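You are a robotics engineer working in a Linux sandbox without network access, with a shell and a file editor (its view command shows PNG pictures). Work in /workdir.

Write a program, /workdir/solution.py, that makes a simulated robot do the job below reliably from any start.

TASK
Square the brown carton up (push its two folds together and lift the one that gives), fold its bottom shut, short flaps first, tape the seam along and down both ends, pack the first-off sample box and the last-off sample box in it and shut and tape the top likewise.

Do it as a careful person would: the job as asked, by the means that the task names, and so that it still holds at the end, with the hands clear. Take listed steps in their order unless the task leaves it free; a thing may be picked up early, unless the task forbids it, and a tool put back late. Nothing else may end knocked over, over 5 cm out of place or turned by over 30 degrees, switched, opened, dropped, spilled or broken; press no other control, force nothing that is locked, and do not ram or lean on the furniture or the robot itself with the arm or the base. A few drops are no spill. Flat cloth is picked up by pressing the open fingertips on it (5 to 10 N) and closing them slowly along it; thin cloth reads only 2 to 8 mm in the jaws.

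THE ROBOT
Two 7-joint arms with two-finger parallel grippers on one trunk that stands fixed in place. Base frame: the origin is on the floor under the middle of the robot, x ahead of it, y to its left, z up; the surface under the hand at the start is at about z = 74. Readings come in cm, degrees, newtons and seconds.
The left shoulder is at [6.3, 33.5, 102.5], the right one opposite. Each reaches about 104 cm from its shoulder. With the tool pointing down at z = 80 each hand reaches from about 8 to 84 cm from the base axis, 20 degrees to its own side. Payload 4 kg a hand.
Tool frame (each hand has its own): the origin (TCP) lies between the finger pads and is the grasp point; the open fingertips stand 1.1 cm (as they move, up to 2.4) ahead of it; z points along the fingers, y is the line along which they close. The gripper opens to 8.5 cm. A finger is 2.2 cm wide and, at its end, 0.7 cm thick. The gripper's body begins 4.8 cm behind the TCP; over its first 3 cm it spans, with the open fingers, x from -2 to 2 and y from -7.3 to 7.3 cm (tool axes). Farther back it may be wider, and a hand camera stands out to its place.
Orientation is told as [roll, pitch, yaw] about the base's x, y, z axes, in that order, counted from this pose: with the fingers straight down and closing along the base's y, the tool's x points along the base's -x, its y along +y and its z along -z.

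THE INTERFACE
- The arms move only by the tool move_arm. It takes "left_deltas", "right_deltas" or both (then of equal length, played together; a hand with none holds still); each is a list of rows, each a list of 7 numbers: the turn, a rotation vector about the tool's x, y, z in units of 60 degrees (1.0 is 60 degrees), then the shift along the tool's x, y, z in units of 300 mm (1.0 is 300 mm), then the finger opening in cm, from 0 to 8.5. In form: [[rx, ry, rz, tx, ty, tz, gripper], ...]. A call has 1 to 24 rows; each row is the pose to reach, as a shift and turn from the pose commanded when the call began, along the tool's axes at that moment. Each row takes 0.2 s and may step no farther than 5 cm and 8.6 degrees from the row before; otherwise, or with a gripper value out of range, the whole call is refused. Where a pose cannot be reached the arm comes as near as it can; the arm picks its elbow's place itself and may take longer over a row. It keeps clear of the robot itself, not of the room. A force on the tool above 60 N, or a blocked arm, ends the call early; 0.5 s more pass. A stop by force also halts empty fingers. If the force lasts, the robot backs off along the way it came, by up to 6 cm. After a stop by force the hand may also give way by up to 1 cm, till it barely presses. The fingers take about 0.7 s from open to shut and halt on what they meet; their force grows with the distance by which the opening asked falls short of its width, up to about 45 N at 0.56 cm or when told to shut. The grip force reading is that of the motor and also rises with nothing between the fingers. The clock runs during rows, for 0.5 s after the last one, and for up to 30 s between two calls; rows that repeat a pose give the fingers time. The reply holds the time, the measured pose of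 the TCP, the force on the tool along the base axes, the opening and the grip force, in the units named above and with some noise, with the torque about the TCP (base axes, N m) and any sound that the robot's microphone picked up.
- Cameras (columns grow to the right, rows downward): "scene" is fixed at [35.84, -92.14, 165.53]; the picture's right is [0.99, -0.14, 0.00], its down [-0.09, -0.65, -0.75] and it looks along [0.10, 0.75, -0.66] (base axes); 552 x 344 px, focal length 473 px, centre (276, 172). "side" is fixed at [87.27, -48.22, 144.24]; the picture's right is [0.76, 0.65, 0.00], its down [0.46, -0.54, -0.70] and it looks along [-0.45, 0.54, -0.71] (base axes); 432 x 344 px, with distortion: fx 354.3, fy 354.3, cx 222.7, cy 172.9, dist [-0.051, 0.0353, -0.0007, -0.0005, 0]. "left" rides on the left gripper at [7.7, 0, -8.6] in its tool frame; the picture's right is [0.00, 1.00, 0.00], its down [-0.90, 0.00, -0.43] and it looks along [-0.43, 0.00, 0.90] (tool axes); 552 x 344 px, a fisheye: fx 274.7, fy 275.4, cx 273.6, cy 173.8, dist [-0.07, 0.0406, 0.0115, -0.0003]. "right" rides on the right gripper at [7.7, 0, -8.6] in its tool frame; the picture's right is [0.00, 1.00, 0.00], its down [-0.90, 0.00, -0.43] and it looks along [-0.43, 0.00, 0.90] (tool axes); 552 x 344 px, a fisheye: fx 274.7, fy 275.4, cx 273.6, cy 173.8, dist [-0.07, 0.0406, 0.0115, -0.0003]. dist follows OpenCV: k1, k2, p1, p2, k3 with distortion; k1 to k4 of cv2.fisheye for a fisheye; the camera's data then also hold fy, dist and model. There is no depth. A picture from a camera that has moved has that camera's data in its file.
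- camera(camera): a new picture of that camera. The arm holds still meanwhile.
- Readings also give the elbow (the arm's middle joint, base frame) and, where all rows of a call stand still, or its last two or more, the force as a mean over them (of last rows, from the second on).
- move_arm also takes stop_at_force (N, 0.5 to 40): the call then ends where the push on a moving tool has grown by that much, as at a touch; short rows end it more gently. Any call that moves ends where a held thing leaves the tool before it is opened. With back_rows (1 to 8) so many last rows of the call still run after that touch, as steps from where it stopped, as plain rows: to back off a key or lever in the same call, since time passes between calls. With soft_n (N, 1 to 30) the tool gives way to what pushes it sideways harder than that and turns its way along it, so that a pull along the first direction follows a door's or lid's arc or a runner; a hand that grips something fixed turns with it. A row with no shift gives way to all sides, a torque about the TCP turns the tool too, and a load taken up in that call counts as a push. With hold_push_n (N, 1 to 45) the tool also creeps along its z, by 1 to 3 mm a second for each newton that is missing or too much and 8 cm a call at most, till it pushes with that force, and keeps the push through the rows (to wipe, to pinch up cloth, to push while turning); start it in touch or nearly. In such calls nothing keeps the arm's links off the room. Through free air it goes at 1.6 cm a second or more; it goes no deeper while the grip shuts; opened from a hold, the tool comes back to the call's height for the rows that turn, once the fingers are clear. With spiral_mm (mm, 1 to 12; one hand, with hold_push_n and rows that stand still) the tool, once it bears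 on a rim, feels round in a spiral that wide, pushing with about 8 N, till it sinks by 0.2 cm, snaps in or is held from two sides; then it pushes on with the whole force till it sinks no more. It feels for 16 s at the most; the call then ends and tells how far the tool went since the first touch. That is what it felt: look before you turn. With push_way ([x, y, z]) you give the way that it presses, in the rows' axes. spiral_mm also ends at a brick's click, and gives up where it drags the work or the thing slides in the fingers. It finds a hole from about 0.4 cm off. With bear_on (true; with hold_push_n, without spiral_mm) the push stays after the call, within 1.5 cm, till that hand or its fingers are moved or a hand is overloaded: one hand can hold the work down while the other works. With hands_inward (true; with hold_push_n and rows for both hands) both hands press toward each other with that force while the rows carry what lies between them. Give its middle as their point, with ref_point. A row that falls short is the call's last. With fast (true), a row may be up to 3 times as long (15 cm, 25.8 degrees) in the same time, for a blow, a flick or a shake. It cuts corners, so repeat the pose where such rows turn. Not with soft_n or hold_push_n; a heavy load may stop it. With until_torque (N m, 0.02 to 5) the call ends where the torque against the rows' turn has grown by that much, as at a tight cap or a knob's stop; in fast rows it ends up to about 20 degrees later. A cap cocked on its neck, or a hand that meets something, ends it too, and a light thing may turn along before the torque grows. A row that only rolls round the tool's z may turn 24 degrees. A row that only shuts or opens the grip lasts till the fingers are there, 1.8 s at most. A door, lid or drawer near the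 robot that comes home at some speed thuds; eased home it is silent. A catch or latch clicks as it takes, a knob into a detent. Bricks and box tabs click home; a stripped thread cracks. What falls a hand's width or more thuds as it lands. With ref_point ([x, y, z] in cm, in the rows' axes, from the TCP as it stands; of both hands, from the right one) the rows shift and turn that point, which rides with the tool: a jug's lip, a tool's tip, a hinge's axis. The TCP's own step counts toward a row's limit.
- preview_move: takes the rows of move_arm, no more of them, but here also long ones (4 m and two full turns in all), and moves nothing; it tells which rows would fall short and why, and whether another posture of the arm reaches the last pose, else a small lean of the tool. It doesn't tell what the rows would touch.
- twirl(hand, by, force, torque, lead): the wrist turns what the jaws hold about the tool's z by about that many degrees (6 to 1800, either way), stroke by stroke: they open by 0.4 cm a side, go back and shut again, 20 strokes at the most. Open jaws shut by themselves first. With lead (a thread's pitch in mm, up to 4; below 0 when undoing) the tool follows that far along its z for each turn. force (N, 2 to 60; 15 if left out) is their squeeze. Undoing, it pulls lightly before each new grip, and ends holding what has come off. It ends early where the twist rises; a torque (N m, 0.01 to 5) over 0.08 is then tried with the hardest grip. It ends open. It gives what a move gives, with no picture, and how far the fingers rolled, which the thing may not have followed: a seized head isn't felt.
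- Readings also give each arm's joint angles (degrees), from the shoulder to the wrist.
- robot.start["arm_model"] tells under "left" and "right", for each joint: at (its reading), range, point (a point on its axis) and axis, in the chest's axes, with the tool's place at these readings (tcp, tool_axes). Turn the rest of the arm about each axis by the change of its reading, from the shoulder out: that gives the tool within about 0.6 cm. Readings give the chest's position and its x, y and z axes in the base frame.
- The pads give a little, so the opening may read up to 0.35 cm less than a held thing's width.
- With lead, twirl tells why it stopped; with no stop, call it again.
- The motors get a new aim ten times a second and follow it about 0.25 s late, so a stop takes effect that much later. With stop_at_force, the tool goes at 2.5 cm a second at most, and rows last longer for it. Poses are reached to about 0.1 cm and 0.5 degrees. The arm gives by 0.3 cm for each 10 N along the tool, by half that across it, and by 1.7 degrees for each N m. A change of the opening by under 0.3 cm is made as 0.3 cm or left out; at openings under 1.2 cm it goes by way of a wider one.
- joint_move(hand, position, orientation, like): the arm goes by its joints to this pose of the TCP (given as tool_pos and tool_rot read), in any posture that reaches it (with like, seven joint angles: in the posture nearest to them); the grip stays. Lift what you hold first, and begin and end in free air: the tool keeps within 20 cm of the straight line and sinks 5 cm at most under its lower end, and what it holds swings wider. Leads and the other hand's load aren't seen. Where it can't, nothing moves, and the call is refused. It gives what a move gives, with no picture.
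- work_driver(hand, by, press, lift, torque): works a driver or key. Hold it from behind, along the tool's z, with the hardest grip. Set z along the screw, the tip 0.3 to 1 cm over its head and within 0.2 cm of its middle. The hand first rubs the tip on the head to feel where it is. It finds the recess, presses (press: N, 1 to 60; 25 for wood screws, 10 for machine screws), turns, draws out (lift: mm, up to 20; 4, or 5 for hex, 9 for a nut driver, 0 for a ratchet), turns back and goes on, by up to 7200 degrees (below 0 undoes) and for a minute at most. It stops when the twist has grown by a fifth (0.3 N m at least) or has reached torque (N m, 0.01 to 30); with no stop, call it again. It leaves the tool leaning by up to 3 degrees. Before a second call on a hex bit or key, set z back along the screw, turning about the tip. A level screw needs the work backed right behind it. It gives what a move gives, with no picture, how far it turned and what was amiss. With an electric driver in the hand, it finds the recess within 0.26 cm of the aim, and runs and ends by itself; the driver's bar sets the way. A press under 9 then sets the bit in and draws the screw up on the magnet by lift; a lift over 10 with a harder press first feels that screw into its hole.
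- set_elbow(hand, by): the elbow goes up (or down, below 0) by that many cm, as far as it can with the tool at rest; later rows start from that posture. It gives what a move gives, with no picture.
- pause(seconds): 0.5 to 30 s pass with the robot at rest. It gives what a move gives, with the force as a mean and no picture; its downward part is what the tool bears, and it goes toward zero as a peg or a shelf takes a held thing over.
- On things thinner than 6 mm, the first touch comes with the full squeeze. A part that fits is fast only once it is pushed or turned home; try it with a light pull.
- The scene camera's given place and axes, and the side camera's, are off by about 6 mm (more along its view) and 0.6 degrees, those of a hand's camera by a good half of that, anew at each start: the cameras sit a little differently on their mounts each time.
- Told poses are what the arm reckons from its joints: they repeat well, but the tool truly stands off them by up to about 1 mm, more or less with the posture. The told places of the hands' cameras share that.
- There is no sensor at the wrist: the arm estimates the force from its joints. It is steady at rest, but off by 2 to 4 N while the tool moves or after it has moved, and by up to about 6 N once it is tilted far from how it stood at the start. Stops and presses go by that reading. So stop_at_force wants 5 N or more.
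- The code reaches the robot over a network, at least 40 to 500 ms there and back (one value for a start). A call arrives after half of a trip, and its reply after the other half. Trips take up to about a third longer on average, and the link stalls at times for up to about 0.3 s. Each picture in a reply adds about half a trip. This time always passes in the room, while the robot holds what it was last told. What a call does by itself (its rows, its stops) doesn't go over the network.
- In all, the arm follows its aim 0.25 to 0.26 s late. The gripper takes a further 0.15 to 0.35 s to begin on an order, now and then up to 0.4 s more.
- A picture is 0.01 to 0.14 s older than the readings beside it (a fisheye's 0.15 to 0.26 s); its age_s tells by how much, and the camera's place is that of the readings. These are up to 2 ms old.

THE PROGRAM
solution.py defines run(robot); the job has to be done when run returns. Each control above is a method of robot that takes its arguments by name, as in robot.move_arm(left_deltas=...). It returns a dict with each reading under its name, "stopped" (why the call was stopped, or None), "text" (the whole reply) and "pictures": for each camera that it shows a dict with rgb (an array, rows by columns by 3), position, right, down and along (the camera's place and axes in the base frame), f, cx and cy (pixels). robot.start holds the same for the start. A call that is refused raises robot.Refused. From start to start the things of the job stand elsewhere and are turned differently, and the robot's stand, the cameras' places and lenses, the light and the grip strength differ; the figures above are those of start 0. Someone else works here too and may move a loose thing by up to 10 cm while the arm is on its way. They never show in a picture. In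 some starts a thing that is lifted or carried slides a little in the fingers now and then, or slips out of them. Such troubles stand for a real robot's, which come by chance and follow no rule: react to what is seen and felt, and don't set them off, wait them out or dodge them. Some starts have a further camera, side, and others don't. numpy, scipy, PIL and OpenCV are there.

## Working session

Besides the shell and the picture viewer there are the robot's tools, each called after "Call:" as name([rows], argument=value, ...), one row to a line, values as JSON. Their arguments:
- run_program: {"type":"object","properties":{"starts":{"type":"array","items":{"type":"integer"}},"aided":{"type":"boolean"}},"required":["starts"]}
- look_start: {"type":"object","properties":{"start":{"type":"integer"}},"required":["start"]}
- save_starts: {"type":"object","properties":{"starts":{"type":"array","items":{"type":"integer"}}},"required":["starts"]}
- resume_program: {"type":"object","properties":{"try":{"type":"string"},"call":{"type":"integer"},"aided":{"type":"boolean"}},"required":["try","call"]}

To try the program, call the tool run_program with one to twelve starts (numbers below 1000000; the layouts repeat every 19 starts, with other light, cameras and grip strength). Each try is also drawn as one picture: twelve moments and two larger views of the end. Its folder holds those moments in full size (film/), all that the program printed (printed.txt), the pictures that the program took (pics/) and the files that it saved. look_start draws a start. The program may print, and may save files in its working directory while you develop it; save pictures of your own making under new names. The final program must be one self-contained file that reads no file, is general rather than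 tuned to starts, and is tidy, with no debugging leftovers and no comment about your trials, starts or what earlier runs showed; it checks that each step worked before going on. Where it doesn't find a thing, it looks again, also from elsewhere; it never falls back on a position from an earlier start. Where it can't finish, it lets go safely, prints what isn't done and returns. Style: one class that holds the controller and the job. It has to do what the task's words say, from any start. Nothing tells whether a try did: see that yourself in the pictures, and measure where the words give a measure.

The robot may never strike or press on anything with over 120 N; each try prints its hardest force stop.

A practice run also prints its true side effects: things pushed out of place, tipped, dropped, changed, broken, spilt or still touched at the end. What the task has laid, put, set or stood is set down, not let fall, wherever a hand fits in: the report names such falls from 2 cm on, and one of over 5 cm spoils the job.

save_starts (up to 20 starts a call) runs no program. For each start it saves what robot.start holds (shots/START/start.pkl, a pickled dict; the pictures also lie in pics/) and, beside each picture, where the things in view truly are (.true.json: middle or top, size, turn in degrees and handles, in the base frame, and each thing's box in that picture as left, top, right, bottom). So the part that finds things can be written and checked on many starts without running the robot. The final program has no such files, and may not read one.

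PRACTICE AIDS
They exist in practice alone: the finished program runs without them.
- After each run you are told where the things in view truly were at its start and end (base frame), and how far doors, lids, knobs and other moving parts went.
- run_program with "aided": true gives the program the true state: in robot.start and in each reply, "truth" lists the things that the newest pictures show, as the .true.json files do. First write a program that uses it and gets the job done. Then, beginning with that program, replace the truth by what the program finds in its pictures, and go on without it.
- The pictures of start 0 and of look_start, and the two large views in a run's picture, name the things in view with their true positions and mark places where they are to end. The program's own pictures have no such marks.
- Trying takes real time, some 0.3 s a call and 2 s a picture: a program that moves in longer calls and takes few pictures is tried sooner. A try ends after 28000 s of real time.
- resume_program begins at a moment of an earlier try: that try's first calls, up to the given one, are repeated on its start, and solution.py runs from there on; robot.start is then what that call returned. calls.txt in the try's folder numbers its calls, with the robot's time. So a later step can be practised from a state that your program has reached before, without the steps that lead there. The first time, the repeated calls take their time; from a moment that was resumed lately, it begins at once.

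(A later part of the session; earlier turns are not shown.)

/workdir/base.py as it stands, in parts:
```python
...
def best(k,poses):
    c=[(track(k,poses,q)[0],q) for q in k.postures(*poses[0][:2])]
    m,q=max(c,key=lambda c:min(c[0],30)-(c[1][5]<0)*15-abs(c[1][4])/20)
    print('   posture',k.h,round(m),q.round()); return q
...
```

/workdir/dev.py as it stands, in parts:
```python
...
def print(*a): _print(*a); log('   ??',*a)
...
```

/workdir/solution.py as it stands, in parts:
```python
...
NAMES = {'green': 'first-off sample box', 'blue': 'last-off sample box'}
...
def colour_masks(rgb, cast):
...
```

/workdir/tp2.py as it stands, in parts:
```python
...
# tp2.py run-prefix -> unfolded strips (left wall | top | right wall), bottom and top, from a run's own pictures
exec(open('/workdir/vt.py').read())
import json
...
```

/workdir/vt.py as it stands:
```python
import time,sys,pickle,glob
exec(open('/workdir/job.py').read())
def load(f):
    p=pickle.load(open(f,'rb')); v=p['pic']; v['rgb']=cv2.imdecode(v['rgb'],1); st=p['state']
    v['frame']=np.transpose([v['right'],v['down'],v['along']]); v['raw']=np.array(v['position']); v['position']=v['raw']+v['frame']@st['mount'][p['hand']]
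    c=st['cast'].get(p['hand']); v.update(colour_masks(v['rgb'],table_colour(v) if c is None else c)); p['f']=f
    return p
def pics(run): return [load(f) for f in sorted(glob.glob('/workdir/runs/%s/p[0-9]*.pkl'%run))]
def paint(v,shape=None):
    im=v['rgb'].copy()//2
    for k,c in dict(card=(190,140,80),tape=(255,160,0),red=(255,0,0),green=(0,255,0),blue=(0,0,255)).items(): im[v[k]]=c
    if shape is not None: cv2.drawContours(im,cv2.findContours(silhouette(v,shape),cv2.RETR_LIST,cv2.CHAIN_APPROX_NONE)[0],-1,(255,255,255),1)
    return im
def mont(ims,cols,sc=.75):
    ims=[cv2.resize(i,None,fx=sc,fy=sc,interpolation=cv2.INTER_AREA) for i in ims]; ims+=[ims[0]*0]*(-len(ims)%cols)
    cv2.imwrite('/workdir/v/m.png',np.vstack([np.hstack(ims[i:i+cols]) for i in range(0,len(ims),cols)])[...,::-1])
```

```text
truly, at the start (base frame, cm): brown carton middle [46.2, -22.8, 74.2], turned -111.0 degrees; first-off sample box middle [45.6, -2.3, 77.4], turned 12.0 degrees; brown carton inside top [42.1, -21.2, 81.3], turned -111.0 degrees; last-off sample box middle [55.7, 0.7, 77.4], turned -97.0 degrees; brown carton back wall middle [41.2, -35.9, 75.1], turned to 178.0 degrees (shut 90.0, open 0.0); brown carton right wall middle [40.1, -38.7, 74.4], turned to 2.0 degrees (shut 90.0, open 0.0); brown carton back bottom flap middle [33.2, -32.8, 75.1], turned to 0.0 degrees (shut 90.0, open 0.0); brown carton back top flap middle [49.3, -39.0, 75.1], turned to 0.0 degrees (shut 90.0, open 0.0); brown carton right bottom flap middle [32.4, -35.8, 74.4], turned to -0.0 degrees (shut 90.0, open 0.0); brown carton right top flap middle [47.8, -41.7, 74.4], turned to -0.0 degrees (shut 90.0, open 0.0); brown carton left wall middle [47.3, -20.0, 74.8], turned to 2.0 degrees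 (shut 90.0, open 0.0); brown carton front bottom flap middle [38.2, -19.7, 74.2], turned to 0.0 degrees (shut 90.0, open 0.0); brown carton front top flap middle [54.3, -25.9, 74.2], turned to 0.0 degrees (shut 90.0, open 0.0); brown carton left bottom flap middle [39.6, -17.1, 74.8], turned to 0.0 degrees (shut 90.0, open 0.0); brown carton left top flap middle [55.0, -23.0, 74.8], turned to 0.0 degrees (shut 90.0, open 0.0); red tape gun middle [53.8, -58.5, 76.9], turned 2.0 degrees
truly, at the end (base frame, cm): brown carton middle [46.7, -6.2, 79.2], turned -150.0 degrees; first-off sample box middle [46.4, 2.0, 78.1], turned -149.0 degrees; brown carton inside top [43.1, 0.0, 74.8], turned -150.0 degrees; last-off sample box middle [39.8, -2.2, 78.1], turned 31.0 degrees; brown carton left top flap middle [48.8, 3.4, 83.9], turned to 90.0 degrees (shut 90.0, open 0.0); brown carton right top flap middle [37.3, -3.3, 83.9], turned to 90.0 degrees (shut 90.0, open 0.0); brown carton back top flap middle [41.2, 3.2, 84.3], turned to 90.3 degrees (shut 90.0, open 0.0); brown carton front top flap middle [44.9, -3.1, 84.3], turned to 90.3 degrees (shut 90.0, open 0.0); brown carton left wall middle [51.9, 5.2, 79.2], turned to 89.9 degrees (shut 90.0, open 0.0); brown carton right wall middle [34.3, -5.1, 79.2], turned to 89.9 degrees (shut 90.0, open 0.0); brown carton back wall middle [39.4, 6.3, 79.2], turned to 90.1 degrees (shut 90.0, open 0.0); brown carton left bottom flap middle [48.8, 3.4, 74.5], turned to 89.7 degrees (shut 90.0, open 0.0); brown carton right bottom flap middle [37.3, -3.3, 74.5], turned to 89.7 degrees (shut 90.0, open 0.0); brown carton back bottom flap middle [41.2, 3.2, 74.2], turned to 90.0 degrees (shut 90.0, open 0.0); brown carton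 front bottom flap middle [44.9, -3.1, 74.2], turned to 90.0 degrees (shut 90.0, open 0.0)
truly, parts that move: brown carton back wall turns from 90 (shut) to 0 (open) degrees: 178 at the start, 45 to 178 on the way, 90.1 at the end; brown carton right wall turns from 90 (shut) to 0 (open) degrees: 2 at the start, 2 to 135 on the way, 89.9 at the end; brown carton back bottom flap turns from 90 (shut) to 0 (open) degrees: 0 at the start, 0 to 90.3 on the way, 90 at the end; brown carton back top flap turns from 90 (shut) to 0 (open) degrees: 0 at the start, -0.3 to 90.3 on the way, 90.3 at the end; brown carton right bottom flap turns from 90 (shut) to 0 (open) degrees: -0 at the start, -0 to 114.8 on the way, 89.7 at the end; brown carton right top flap turns from 90 (shut) to 0 (open) degrees: -0 at the start, -0 to 100.6 on the way, 90 at the end; brown carton left wall turns from 90 (shut) to 0 (open) degrees: 2 at the start, 2 to 135 on the way, 89.9 at the end; brown carton front bottom flap turns from 90 (shut) to 0 (open) degrees: 0 at the start, 0 to 90.3 on the way, 90 at the end
While trying to move the boxes out of the way: the first-off sample box is not in the fingers.
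While trying to move the boxes out of the way: the last-off sample box is not in the fingers.
While trying to tape the bottom: the tape gun is not in the fingers.
The carton is packed and taped.

start 12845: the program ran to its end; ended at 927 s after 387 calls; force stops 0; side effects: none; picture: runs/049_start12845/film.png
truly, at the start (base frame, cm): first-off sample box middle [27.6, -16.5, 77.4], turned 121.0 degrees; brown carton inside top [42.7, 6.2, 81.3], turned -125.0 degrees; last-off sample box middle [38.4, 20.7, 77.4], turned 56.0 degrees; brown carton back top flap middle [45.6, -12.7, 75.1], turned to 0.0 degrees (shut 90.0, open 0.0); brown carton right top flap middle [43.5, -15.0, 74.4], turned to -0.0 degrees (shut 90.0, open 0.0); brown carton left bottom flap middle [41.3, 10.8, 74.8], turned to 0.0 degrees (shut 90.0, open 0.0); brown carton back wall middle [38.5, -7.8, 75.1], turned to 178.0 degrees (shut 90.0, open 0.0); brown carton right wall middle [36.7, -10.3, 74.4], turned to 2.0 degrees (shut 90.0, open 0.0); brown carton left wall middle [48.1, 6.2, 74.8], turned to 2.0 degrees (shut 90.0, open 0.0); brown carton front bottom flap middle [39.3, 8.6, 74.2], turned to 0.0 degrees (shut 90.0, open 0.0); brown carton front top flap middle [53.5, -1.2, 74.2], turned to 0.0 degrees (shut 90.0, open 0.0); brown carton left top flap middle [54.9, 1.5, 74.8], turned to 0.0 degrees (shut 90.0, open 0.0); leaflet middle [78.0, -7.2, 87.3], turned -91.0 degrees; brown carton back bottom flap middle [31.4, -2.9, 75.1], turned to 0.0 degrees (shut 90.0, open 0.0); red tape gun middle [41.4, -50.6, 76.9], turned 16.0 degrees
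truly, at the end (base frame, cm): brown carton middle [46.6, -6.2, 79.2], turned -150.0 degrees; first-off sample box middle [46.4, 2.1, 78.1], turned 30.0 degrees; brown carton inside top [43.0, 0.0, 74.8], turned -150.0 degrees; last-off sample box middle [39.4, -1.9, 78.1], turned 29.0 degrees; brown carton left top flap middle [48.8, 3.3, 83.9], turned to 90.0 degrees (shut 90.0, open 0.0); brown carton right top flap middle [37.3, -3.3, 83.9], turned to 90.0 degrees (shut 90.0, open 0.0); brown carton back top flap middle [41.2, 3.1, 84.3], turned to 90.3 degrees (shut 90.0, open 0.0); brown carton front top flap middle [44.9, -3.1, 84.3], turned to 90.3 degrees (shut 90.0, open 0.0); brown carton left wall middle [51.8, 5.1, 79.2], turned to 89.7 degrees (shut 90.0, open 0.0); brown carton right wall middle [34.2, -5.1, 79.2], turned to 89.7 degrees (shut 90.0, open 0.0); brown carton back wall middle [39.4, 6.2, 79.2], turned to 90.3 degrees (shut 90.0, open 0.0); brown carton left bottom flap middle [48.8, 3.3, 74.5], turned to 89.7 degrees (shut 90.0, open 0.0); brown carton back bottom flap middle [41.2, 3.1, 74.2], turned to 90.0 degrees (shut 90.0, open 0.0); brown carton front bottom flap middle [44.9, -3.1, 74.2], turned to 90.0 degrees (shut 90.0, open 0.0); leaflet middle [78.0, -7.2, 87.3], turned -91.0 degrees
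truly, parts that move: brown carton back top flap turns from 90 (shut) to 0 (open) degrees: 0 at the start, -0.4 to 90.3 on the way, 90.3 at the end; brown carton right top flap turns from 90 (shut) to 0 (open) degrees: -0 at the start, -0 to 104.9 on the way, 90 at the end; brown carton left bottom flap turns from 90 (shut) to 0 (open) degrees: 0 at the start, 0 to 113.2 on the way, 89.7 at the end; brown carton back wall turns from 90 (shut) to 0 (open) degrees: 178 at the start, 45 to 178 on the way, 90.3 at the end; brown carton right wall turns from 90 (shut) to 0 (open) degrees: 2 at the start, 2 to 135 on the way, 89.7 at the end; brown carton left wall turns from 90 (shut) to 0 (open) degrees: 2 at the start, 2 to 135 on the way, 89.7 at the end; brown carton front bottom flap turns from 90 (shut) to 0 (open) degrees: 0 at the start, -0.7 to 90.3 on the way, 90 at the end; brown carton front top flap turns from 90 (shut) to 0 (open) degrees: 0 at the start, -0.5 to 90.3 on the way, 90.3 at the end
The carton is packed and taped.

start 13179: the program ran to its end; ended at 1122 s after 457 calls; force stops 0; side effects: none; picture: runs/049_start13179/film.png
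truly, at the start (base frame, cm): brown carton middle [39.8, -17.6, 74.2], turned -76.0 degrees; first-off sample box middle [59.1, 4.6, 77.4], turned -118.0 degrees; brown carton inside top [35.4, -18.7, 81.3], turned -76.0 degrees; last-off sample box middle [44.7, 11.2, 77.4], turned -127.0 degrees; brown carton back wall middle [43.2, -31.2, 75.1], turned to 178.0 degrees (shut 90.0, open 0.0); brown carton back top flap middle [51.6, -29.1, 75.1], turned to 0.0 degrees (shut 90.0, open 0.0); brown carton right wall middle [43.9, -34.1, 74.4], turned to 2.0 degrees (shut 90.0, open 0.0); brown carton right top flap middle [51.9, -32.1, 74.4], turned to -0.0 degrees (shut 90.0, open 0.0); leaflet middle [68.3, -25.1, 87.3], turned -77.0 degrees; brown carton back bottom flap middle [34.8, -33.3, 75.1], turned to 0.0 degrees (shut 90.0, open 0.0); brown carton right bottom flap middle [35.9, -36.1, 74.4], turned to -0.0 degrees (shut 90.0, open 0.0); brown carton front top flap middle [48.1, -15.5, 74.2], turned to 0.0 degrees (shut 90.0, open 0.0); brown carton left wall middle [39.0, -14.7, 74.8], turned to 2.0 degrees (shut 90.0, open 0.0); brown carton left top flap middle [47.0, -12.7, 74.8], turned to 0.0 degrees (shut 90.0, open 0.0); brown carton front bottom flap middle [31.4, -19.7, 74.2], turned to 0.0 degrees (shut 90.0, open 0.0); brown carton left bottom flap middle [31.0, -16.7, 74.8], turned to 0.0 degrees (shut 90.0, open 0.0)
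truly, at the end (base frame, cm): brown carton middle [43.1, -6.1, 79.2], turned -149.0 degrees; first-off sample box middle [43.0, 2.1, 78.1], turned 31.0 degrees; brown carton inside top [39.4, 0.1, 74.8], turned -149.0 degrees; last-off sample box middle [35.8, -2.3, 78.1], turned -148.0 degrees; brown carton left top flap middle [45.1, 3.4, 83.9], turned to 90.0 degrees (shut 90.0, open 0.0); brown carton right top flap middle [33.7, -3.3, 83.9], turned to 90.0 degrees (shut 90.0, open 0.0); brown carton back top flap middle [37.6, 3.2, 84.3], turned to 90.3 degrees (shut 90.0, open 0.0); brown carton front top flap middle [41.3, -3.0, 84.3], turned to 90.3 degrees (shut 90.0, open 0.0); brown carton left wall middle [48.2, 5.3, 79.2], turned to 89.8 degrees (shut 90.0, open 0.0); brown carton right wall middle [30.7, -5.1, 79.2], turned to 89.8 degrees (shut 90.0, open 0.0); brown carton back wall middle [35.7, 6.2, 79.2], turned to 90.2 degrees (shut 90.0, open 0.0); brown carton left bottom flap middle [45.1, 3.4, 74.5], turned to 89.7 degrees (shut 90.0, open 0.0); brown carton right bottom flap middle [33.7, -3.3, 74.5], turned to 89.7 degrees (shut 90.0, open 0.0); brown carton back bottom flap middle [37.6, 3.2, 74.2], turned to 90.0 degrees (shut 90.0, open 0.0); brown carton front bottom flap middle [41.3, -3.0, 74.2], turned to 90.0 degrees (shut 90.0, open 0.0)
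truly, parts that move: brown carton back wall turns from 90 (shut) to 0 (open) degrees: 178 at the start, 45 to 178 on the way, 90.2 at the end; brown carton back top flap turns from 90 (shut) to 0 (open) degrees: 0 at the start, -0.3 to 90.3 on the way, 90.3 at the end; brown carton right wall turns from 90 (shut) to 0 (open) degrees: 2 at the start, 2 to 135 on the way, 89.8 at the end; brown carton right top flap turns from 90 (shut) to 0 (open) degrees: -0 at the start, -0 to 105 on the way, 90 at the end; brown carton back bottom flap turns from 90 (shut) to 0 (open) degrees: 0 at the start, 0 to 90.3 on the way, 90 at the end; brown carton right bottom flap turns from 90 (shut) to 0 (open) degrees: -0 at the start, -0 to 113.3 on the way, 89.7 at the end; brown carton front top flap turns from 90 (shut) to 0 (open) degrees: 0 at the start, -0.1 to 90.4 on the way, 90.3 at the end; brown carton left wall turns from 90 (shut) to 0 (open) degrees: 2 at the start, 2 to 135 on the way, 89.8 at the end
While trying to move the boxes out of the way: the first-off sample box is not in the fingers.
While trying to tape the top: the tape gun has slid in the fingers.
The carton is packed and taped.
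```

```bash
cd /workdir && cmp solution.py job_048.py && cmp solution.py runs/049_start2014/solution.py && echo same && ./tp2.py 049_ && cp v/m.png v/strips049.png && python3 - <<'E'
exec(open('/workdir/vt.py').read())
ims=[]
for d in sorted(glob.glob('/workdir/runs/049_*')):
    im=cv2.imread(d+'/film.png')[400:600,960:1280].copy(); cv2.putText(im,d.split('start')[-1],(240,190),0,.6,(0,255,255),2); ims.append(im)
cv2.imwrite('/workdir/v/ends049.png',np.vstack([np.hstack(ims[i:i+4]) for i in (0,4,8)]))
F=sorted(glob.glob('runs/049_start6190/pics/*_left.json')+glob.glob('runs/049_start6190/pics/*_right.json'),key=lambda f:int(f.split('/')[-1].split('_')[0]))
for a,b in zip(F,F[1:]):
    if 'left' in a and 'right' in b:
        P=[cv2.imread(f[:-4]+'png')[...,::-1].copy() for f in (a,b)]; M=[colour_masks(i,np.ones(3)) for i in P]
        if all(sum(m[c][100:260,200:350].sum() for m in M)>40 for c in NAMES): best=P,a
print(best[1]); mont([i[60:300,130:430] for i in best[0]],2,1.1)
E
cat runs/04[89]_*/printed.txt | sed 's/.*: the/the/; s/[a-z]*-off //' | sort | uniq -c; grep -L "While" runs/04[89]_*/printed.txt | wc -l
```

```text
same
runs/049_start6190/pics/371_left.json
     24 The carton is packed and taped.
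      7 the sample box is not in the fingers.
      4 the tape gun has slid in the fingers.
      3 the tape gun is not in the fingers.
18
```

View /workdir/v/strips049.png

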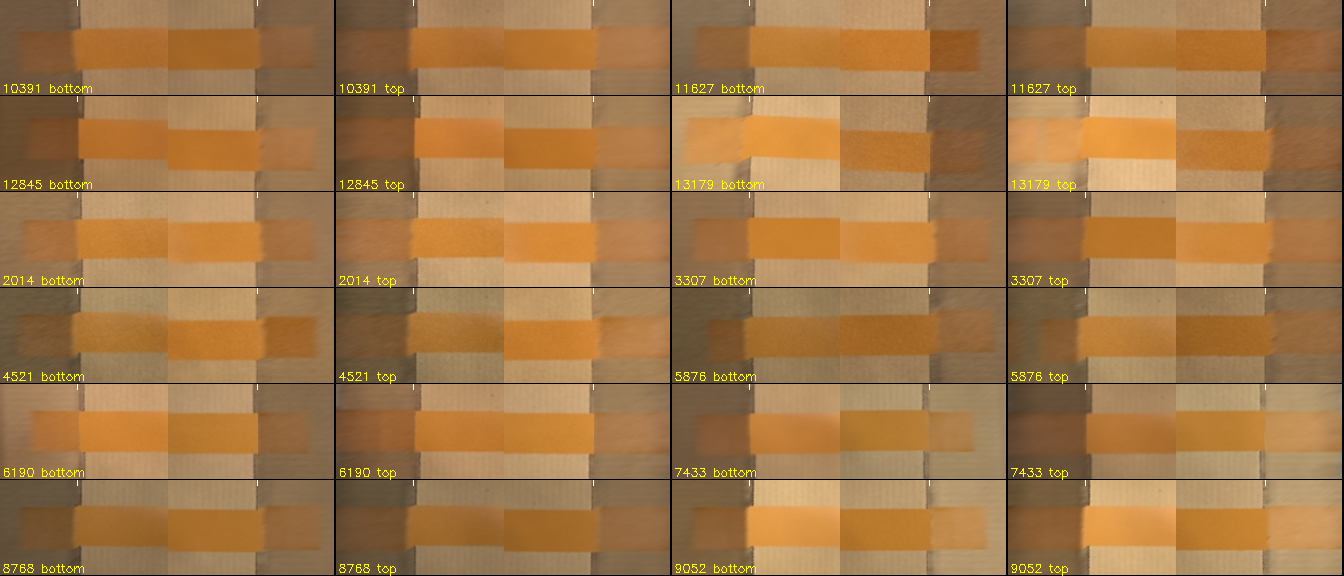

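View /workdir/v/ends049.png

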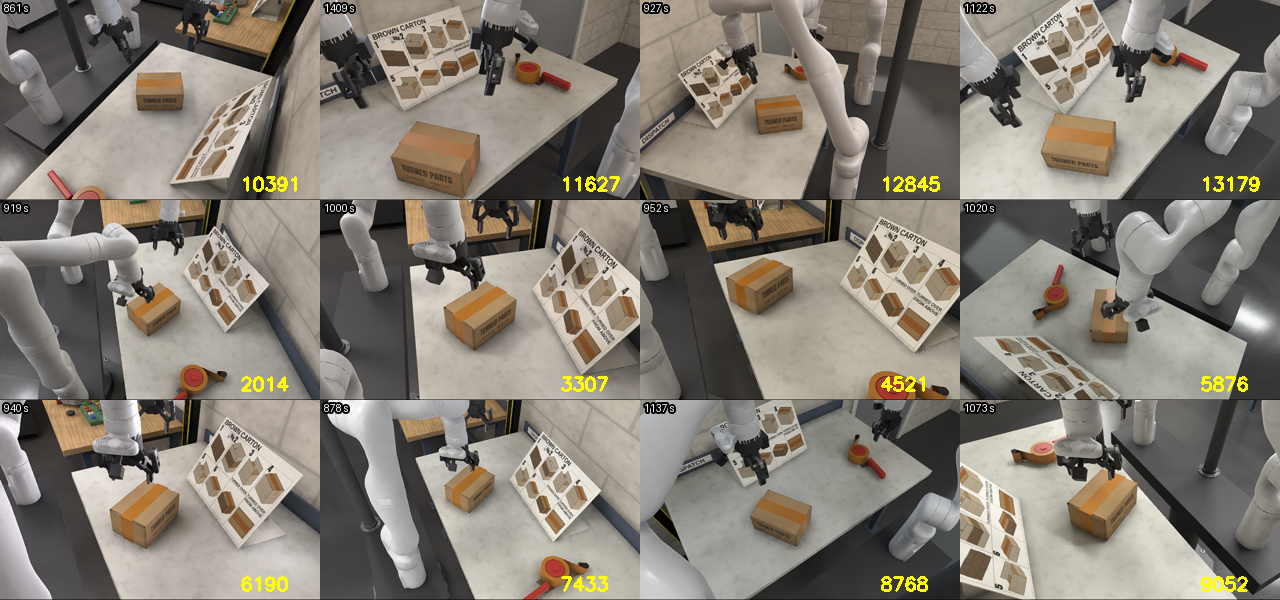

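View /workdir/v/m.png

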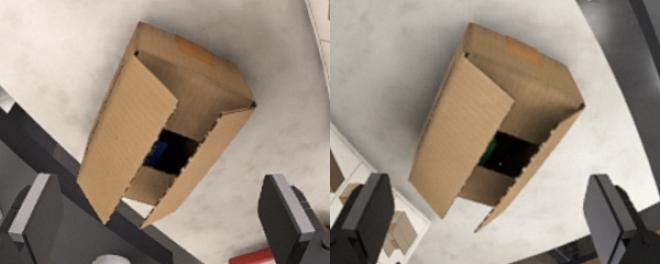

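```bash
cd /workdir && cmp solution.py job_048.py && echo "identical to tested version" && python3 -m py_compile solution.py && echo compiles && wc -l solution.py && grep -nE "^(import|from|class|def) " solution.py; echo "--- file access / truth / leftovers:"; grep -nE "open\(|np\.load|pickle|imread|imwrite|truth|np\.save|TODO|debug|DEBUG" solution.py || echo none
```

```text
identical to tested version
compiles
1451 solution.py
7:import re
8:from contextlib import suppress
10:import cv2
11:import numpy as np
12:from scipy.optimize import minimize
13:from scipy.spatial.transform import Rotation
48:def sin(deg):
52:def cos(deg):
56:def unit(v):
60:def rot(axis, deg):
64:def rotvec(matrix):
68:def heading(start, end):
73:def blend(start, end, part):
77:def axes(fingers, camera):
84:def tips_at(point, tool, gap):
90:def looking(eye, target):
98:def shifted(pose, by):
102:def project(view, points):
111:def unproject(view, pixel, height):
119:def sample(view, image, points):
125:def patch(origin, first, firsts, second, seconds):
130:def table_colour(view):
138:def colour_masks(rgb, cast):
157:def blobs(views, colour, height):
167:def faces(corners):
173:def block(size, middle):
179:def disc(radius, middle):
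184:def carton_shape(stance, square, upper, lower):
205:def placed(shape, x, y, yaw):
209:def silhouette(view, shape):
216:def fit(views, colour, shape, guesses, steps):
239:def locate(views, colour, shape, turns, *marks):
249:def shows_tape(views, origin, way, span, across):
273:class Job:
1450:def run(robot):
--- file access / truth / leftovers:
812:    def slide_open(self, spot):
840:            self.slide_open(max(
851:        self.slide_open(self.fold_spot)
```

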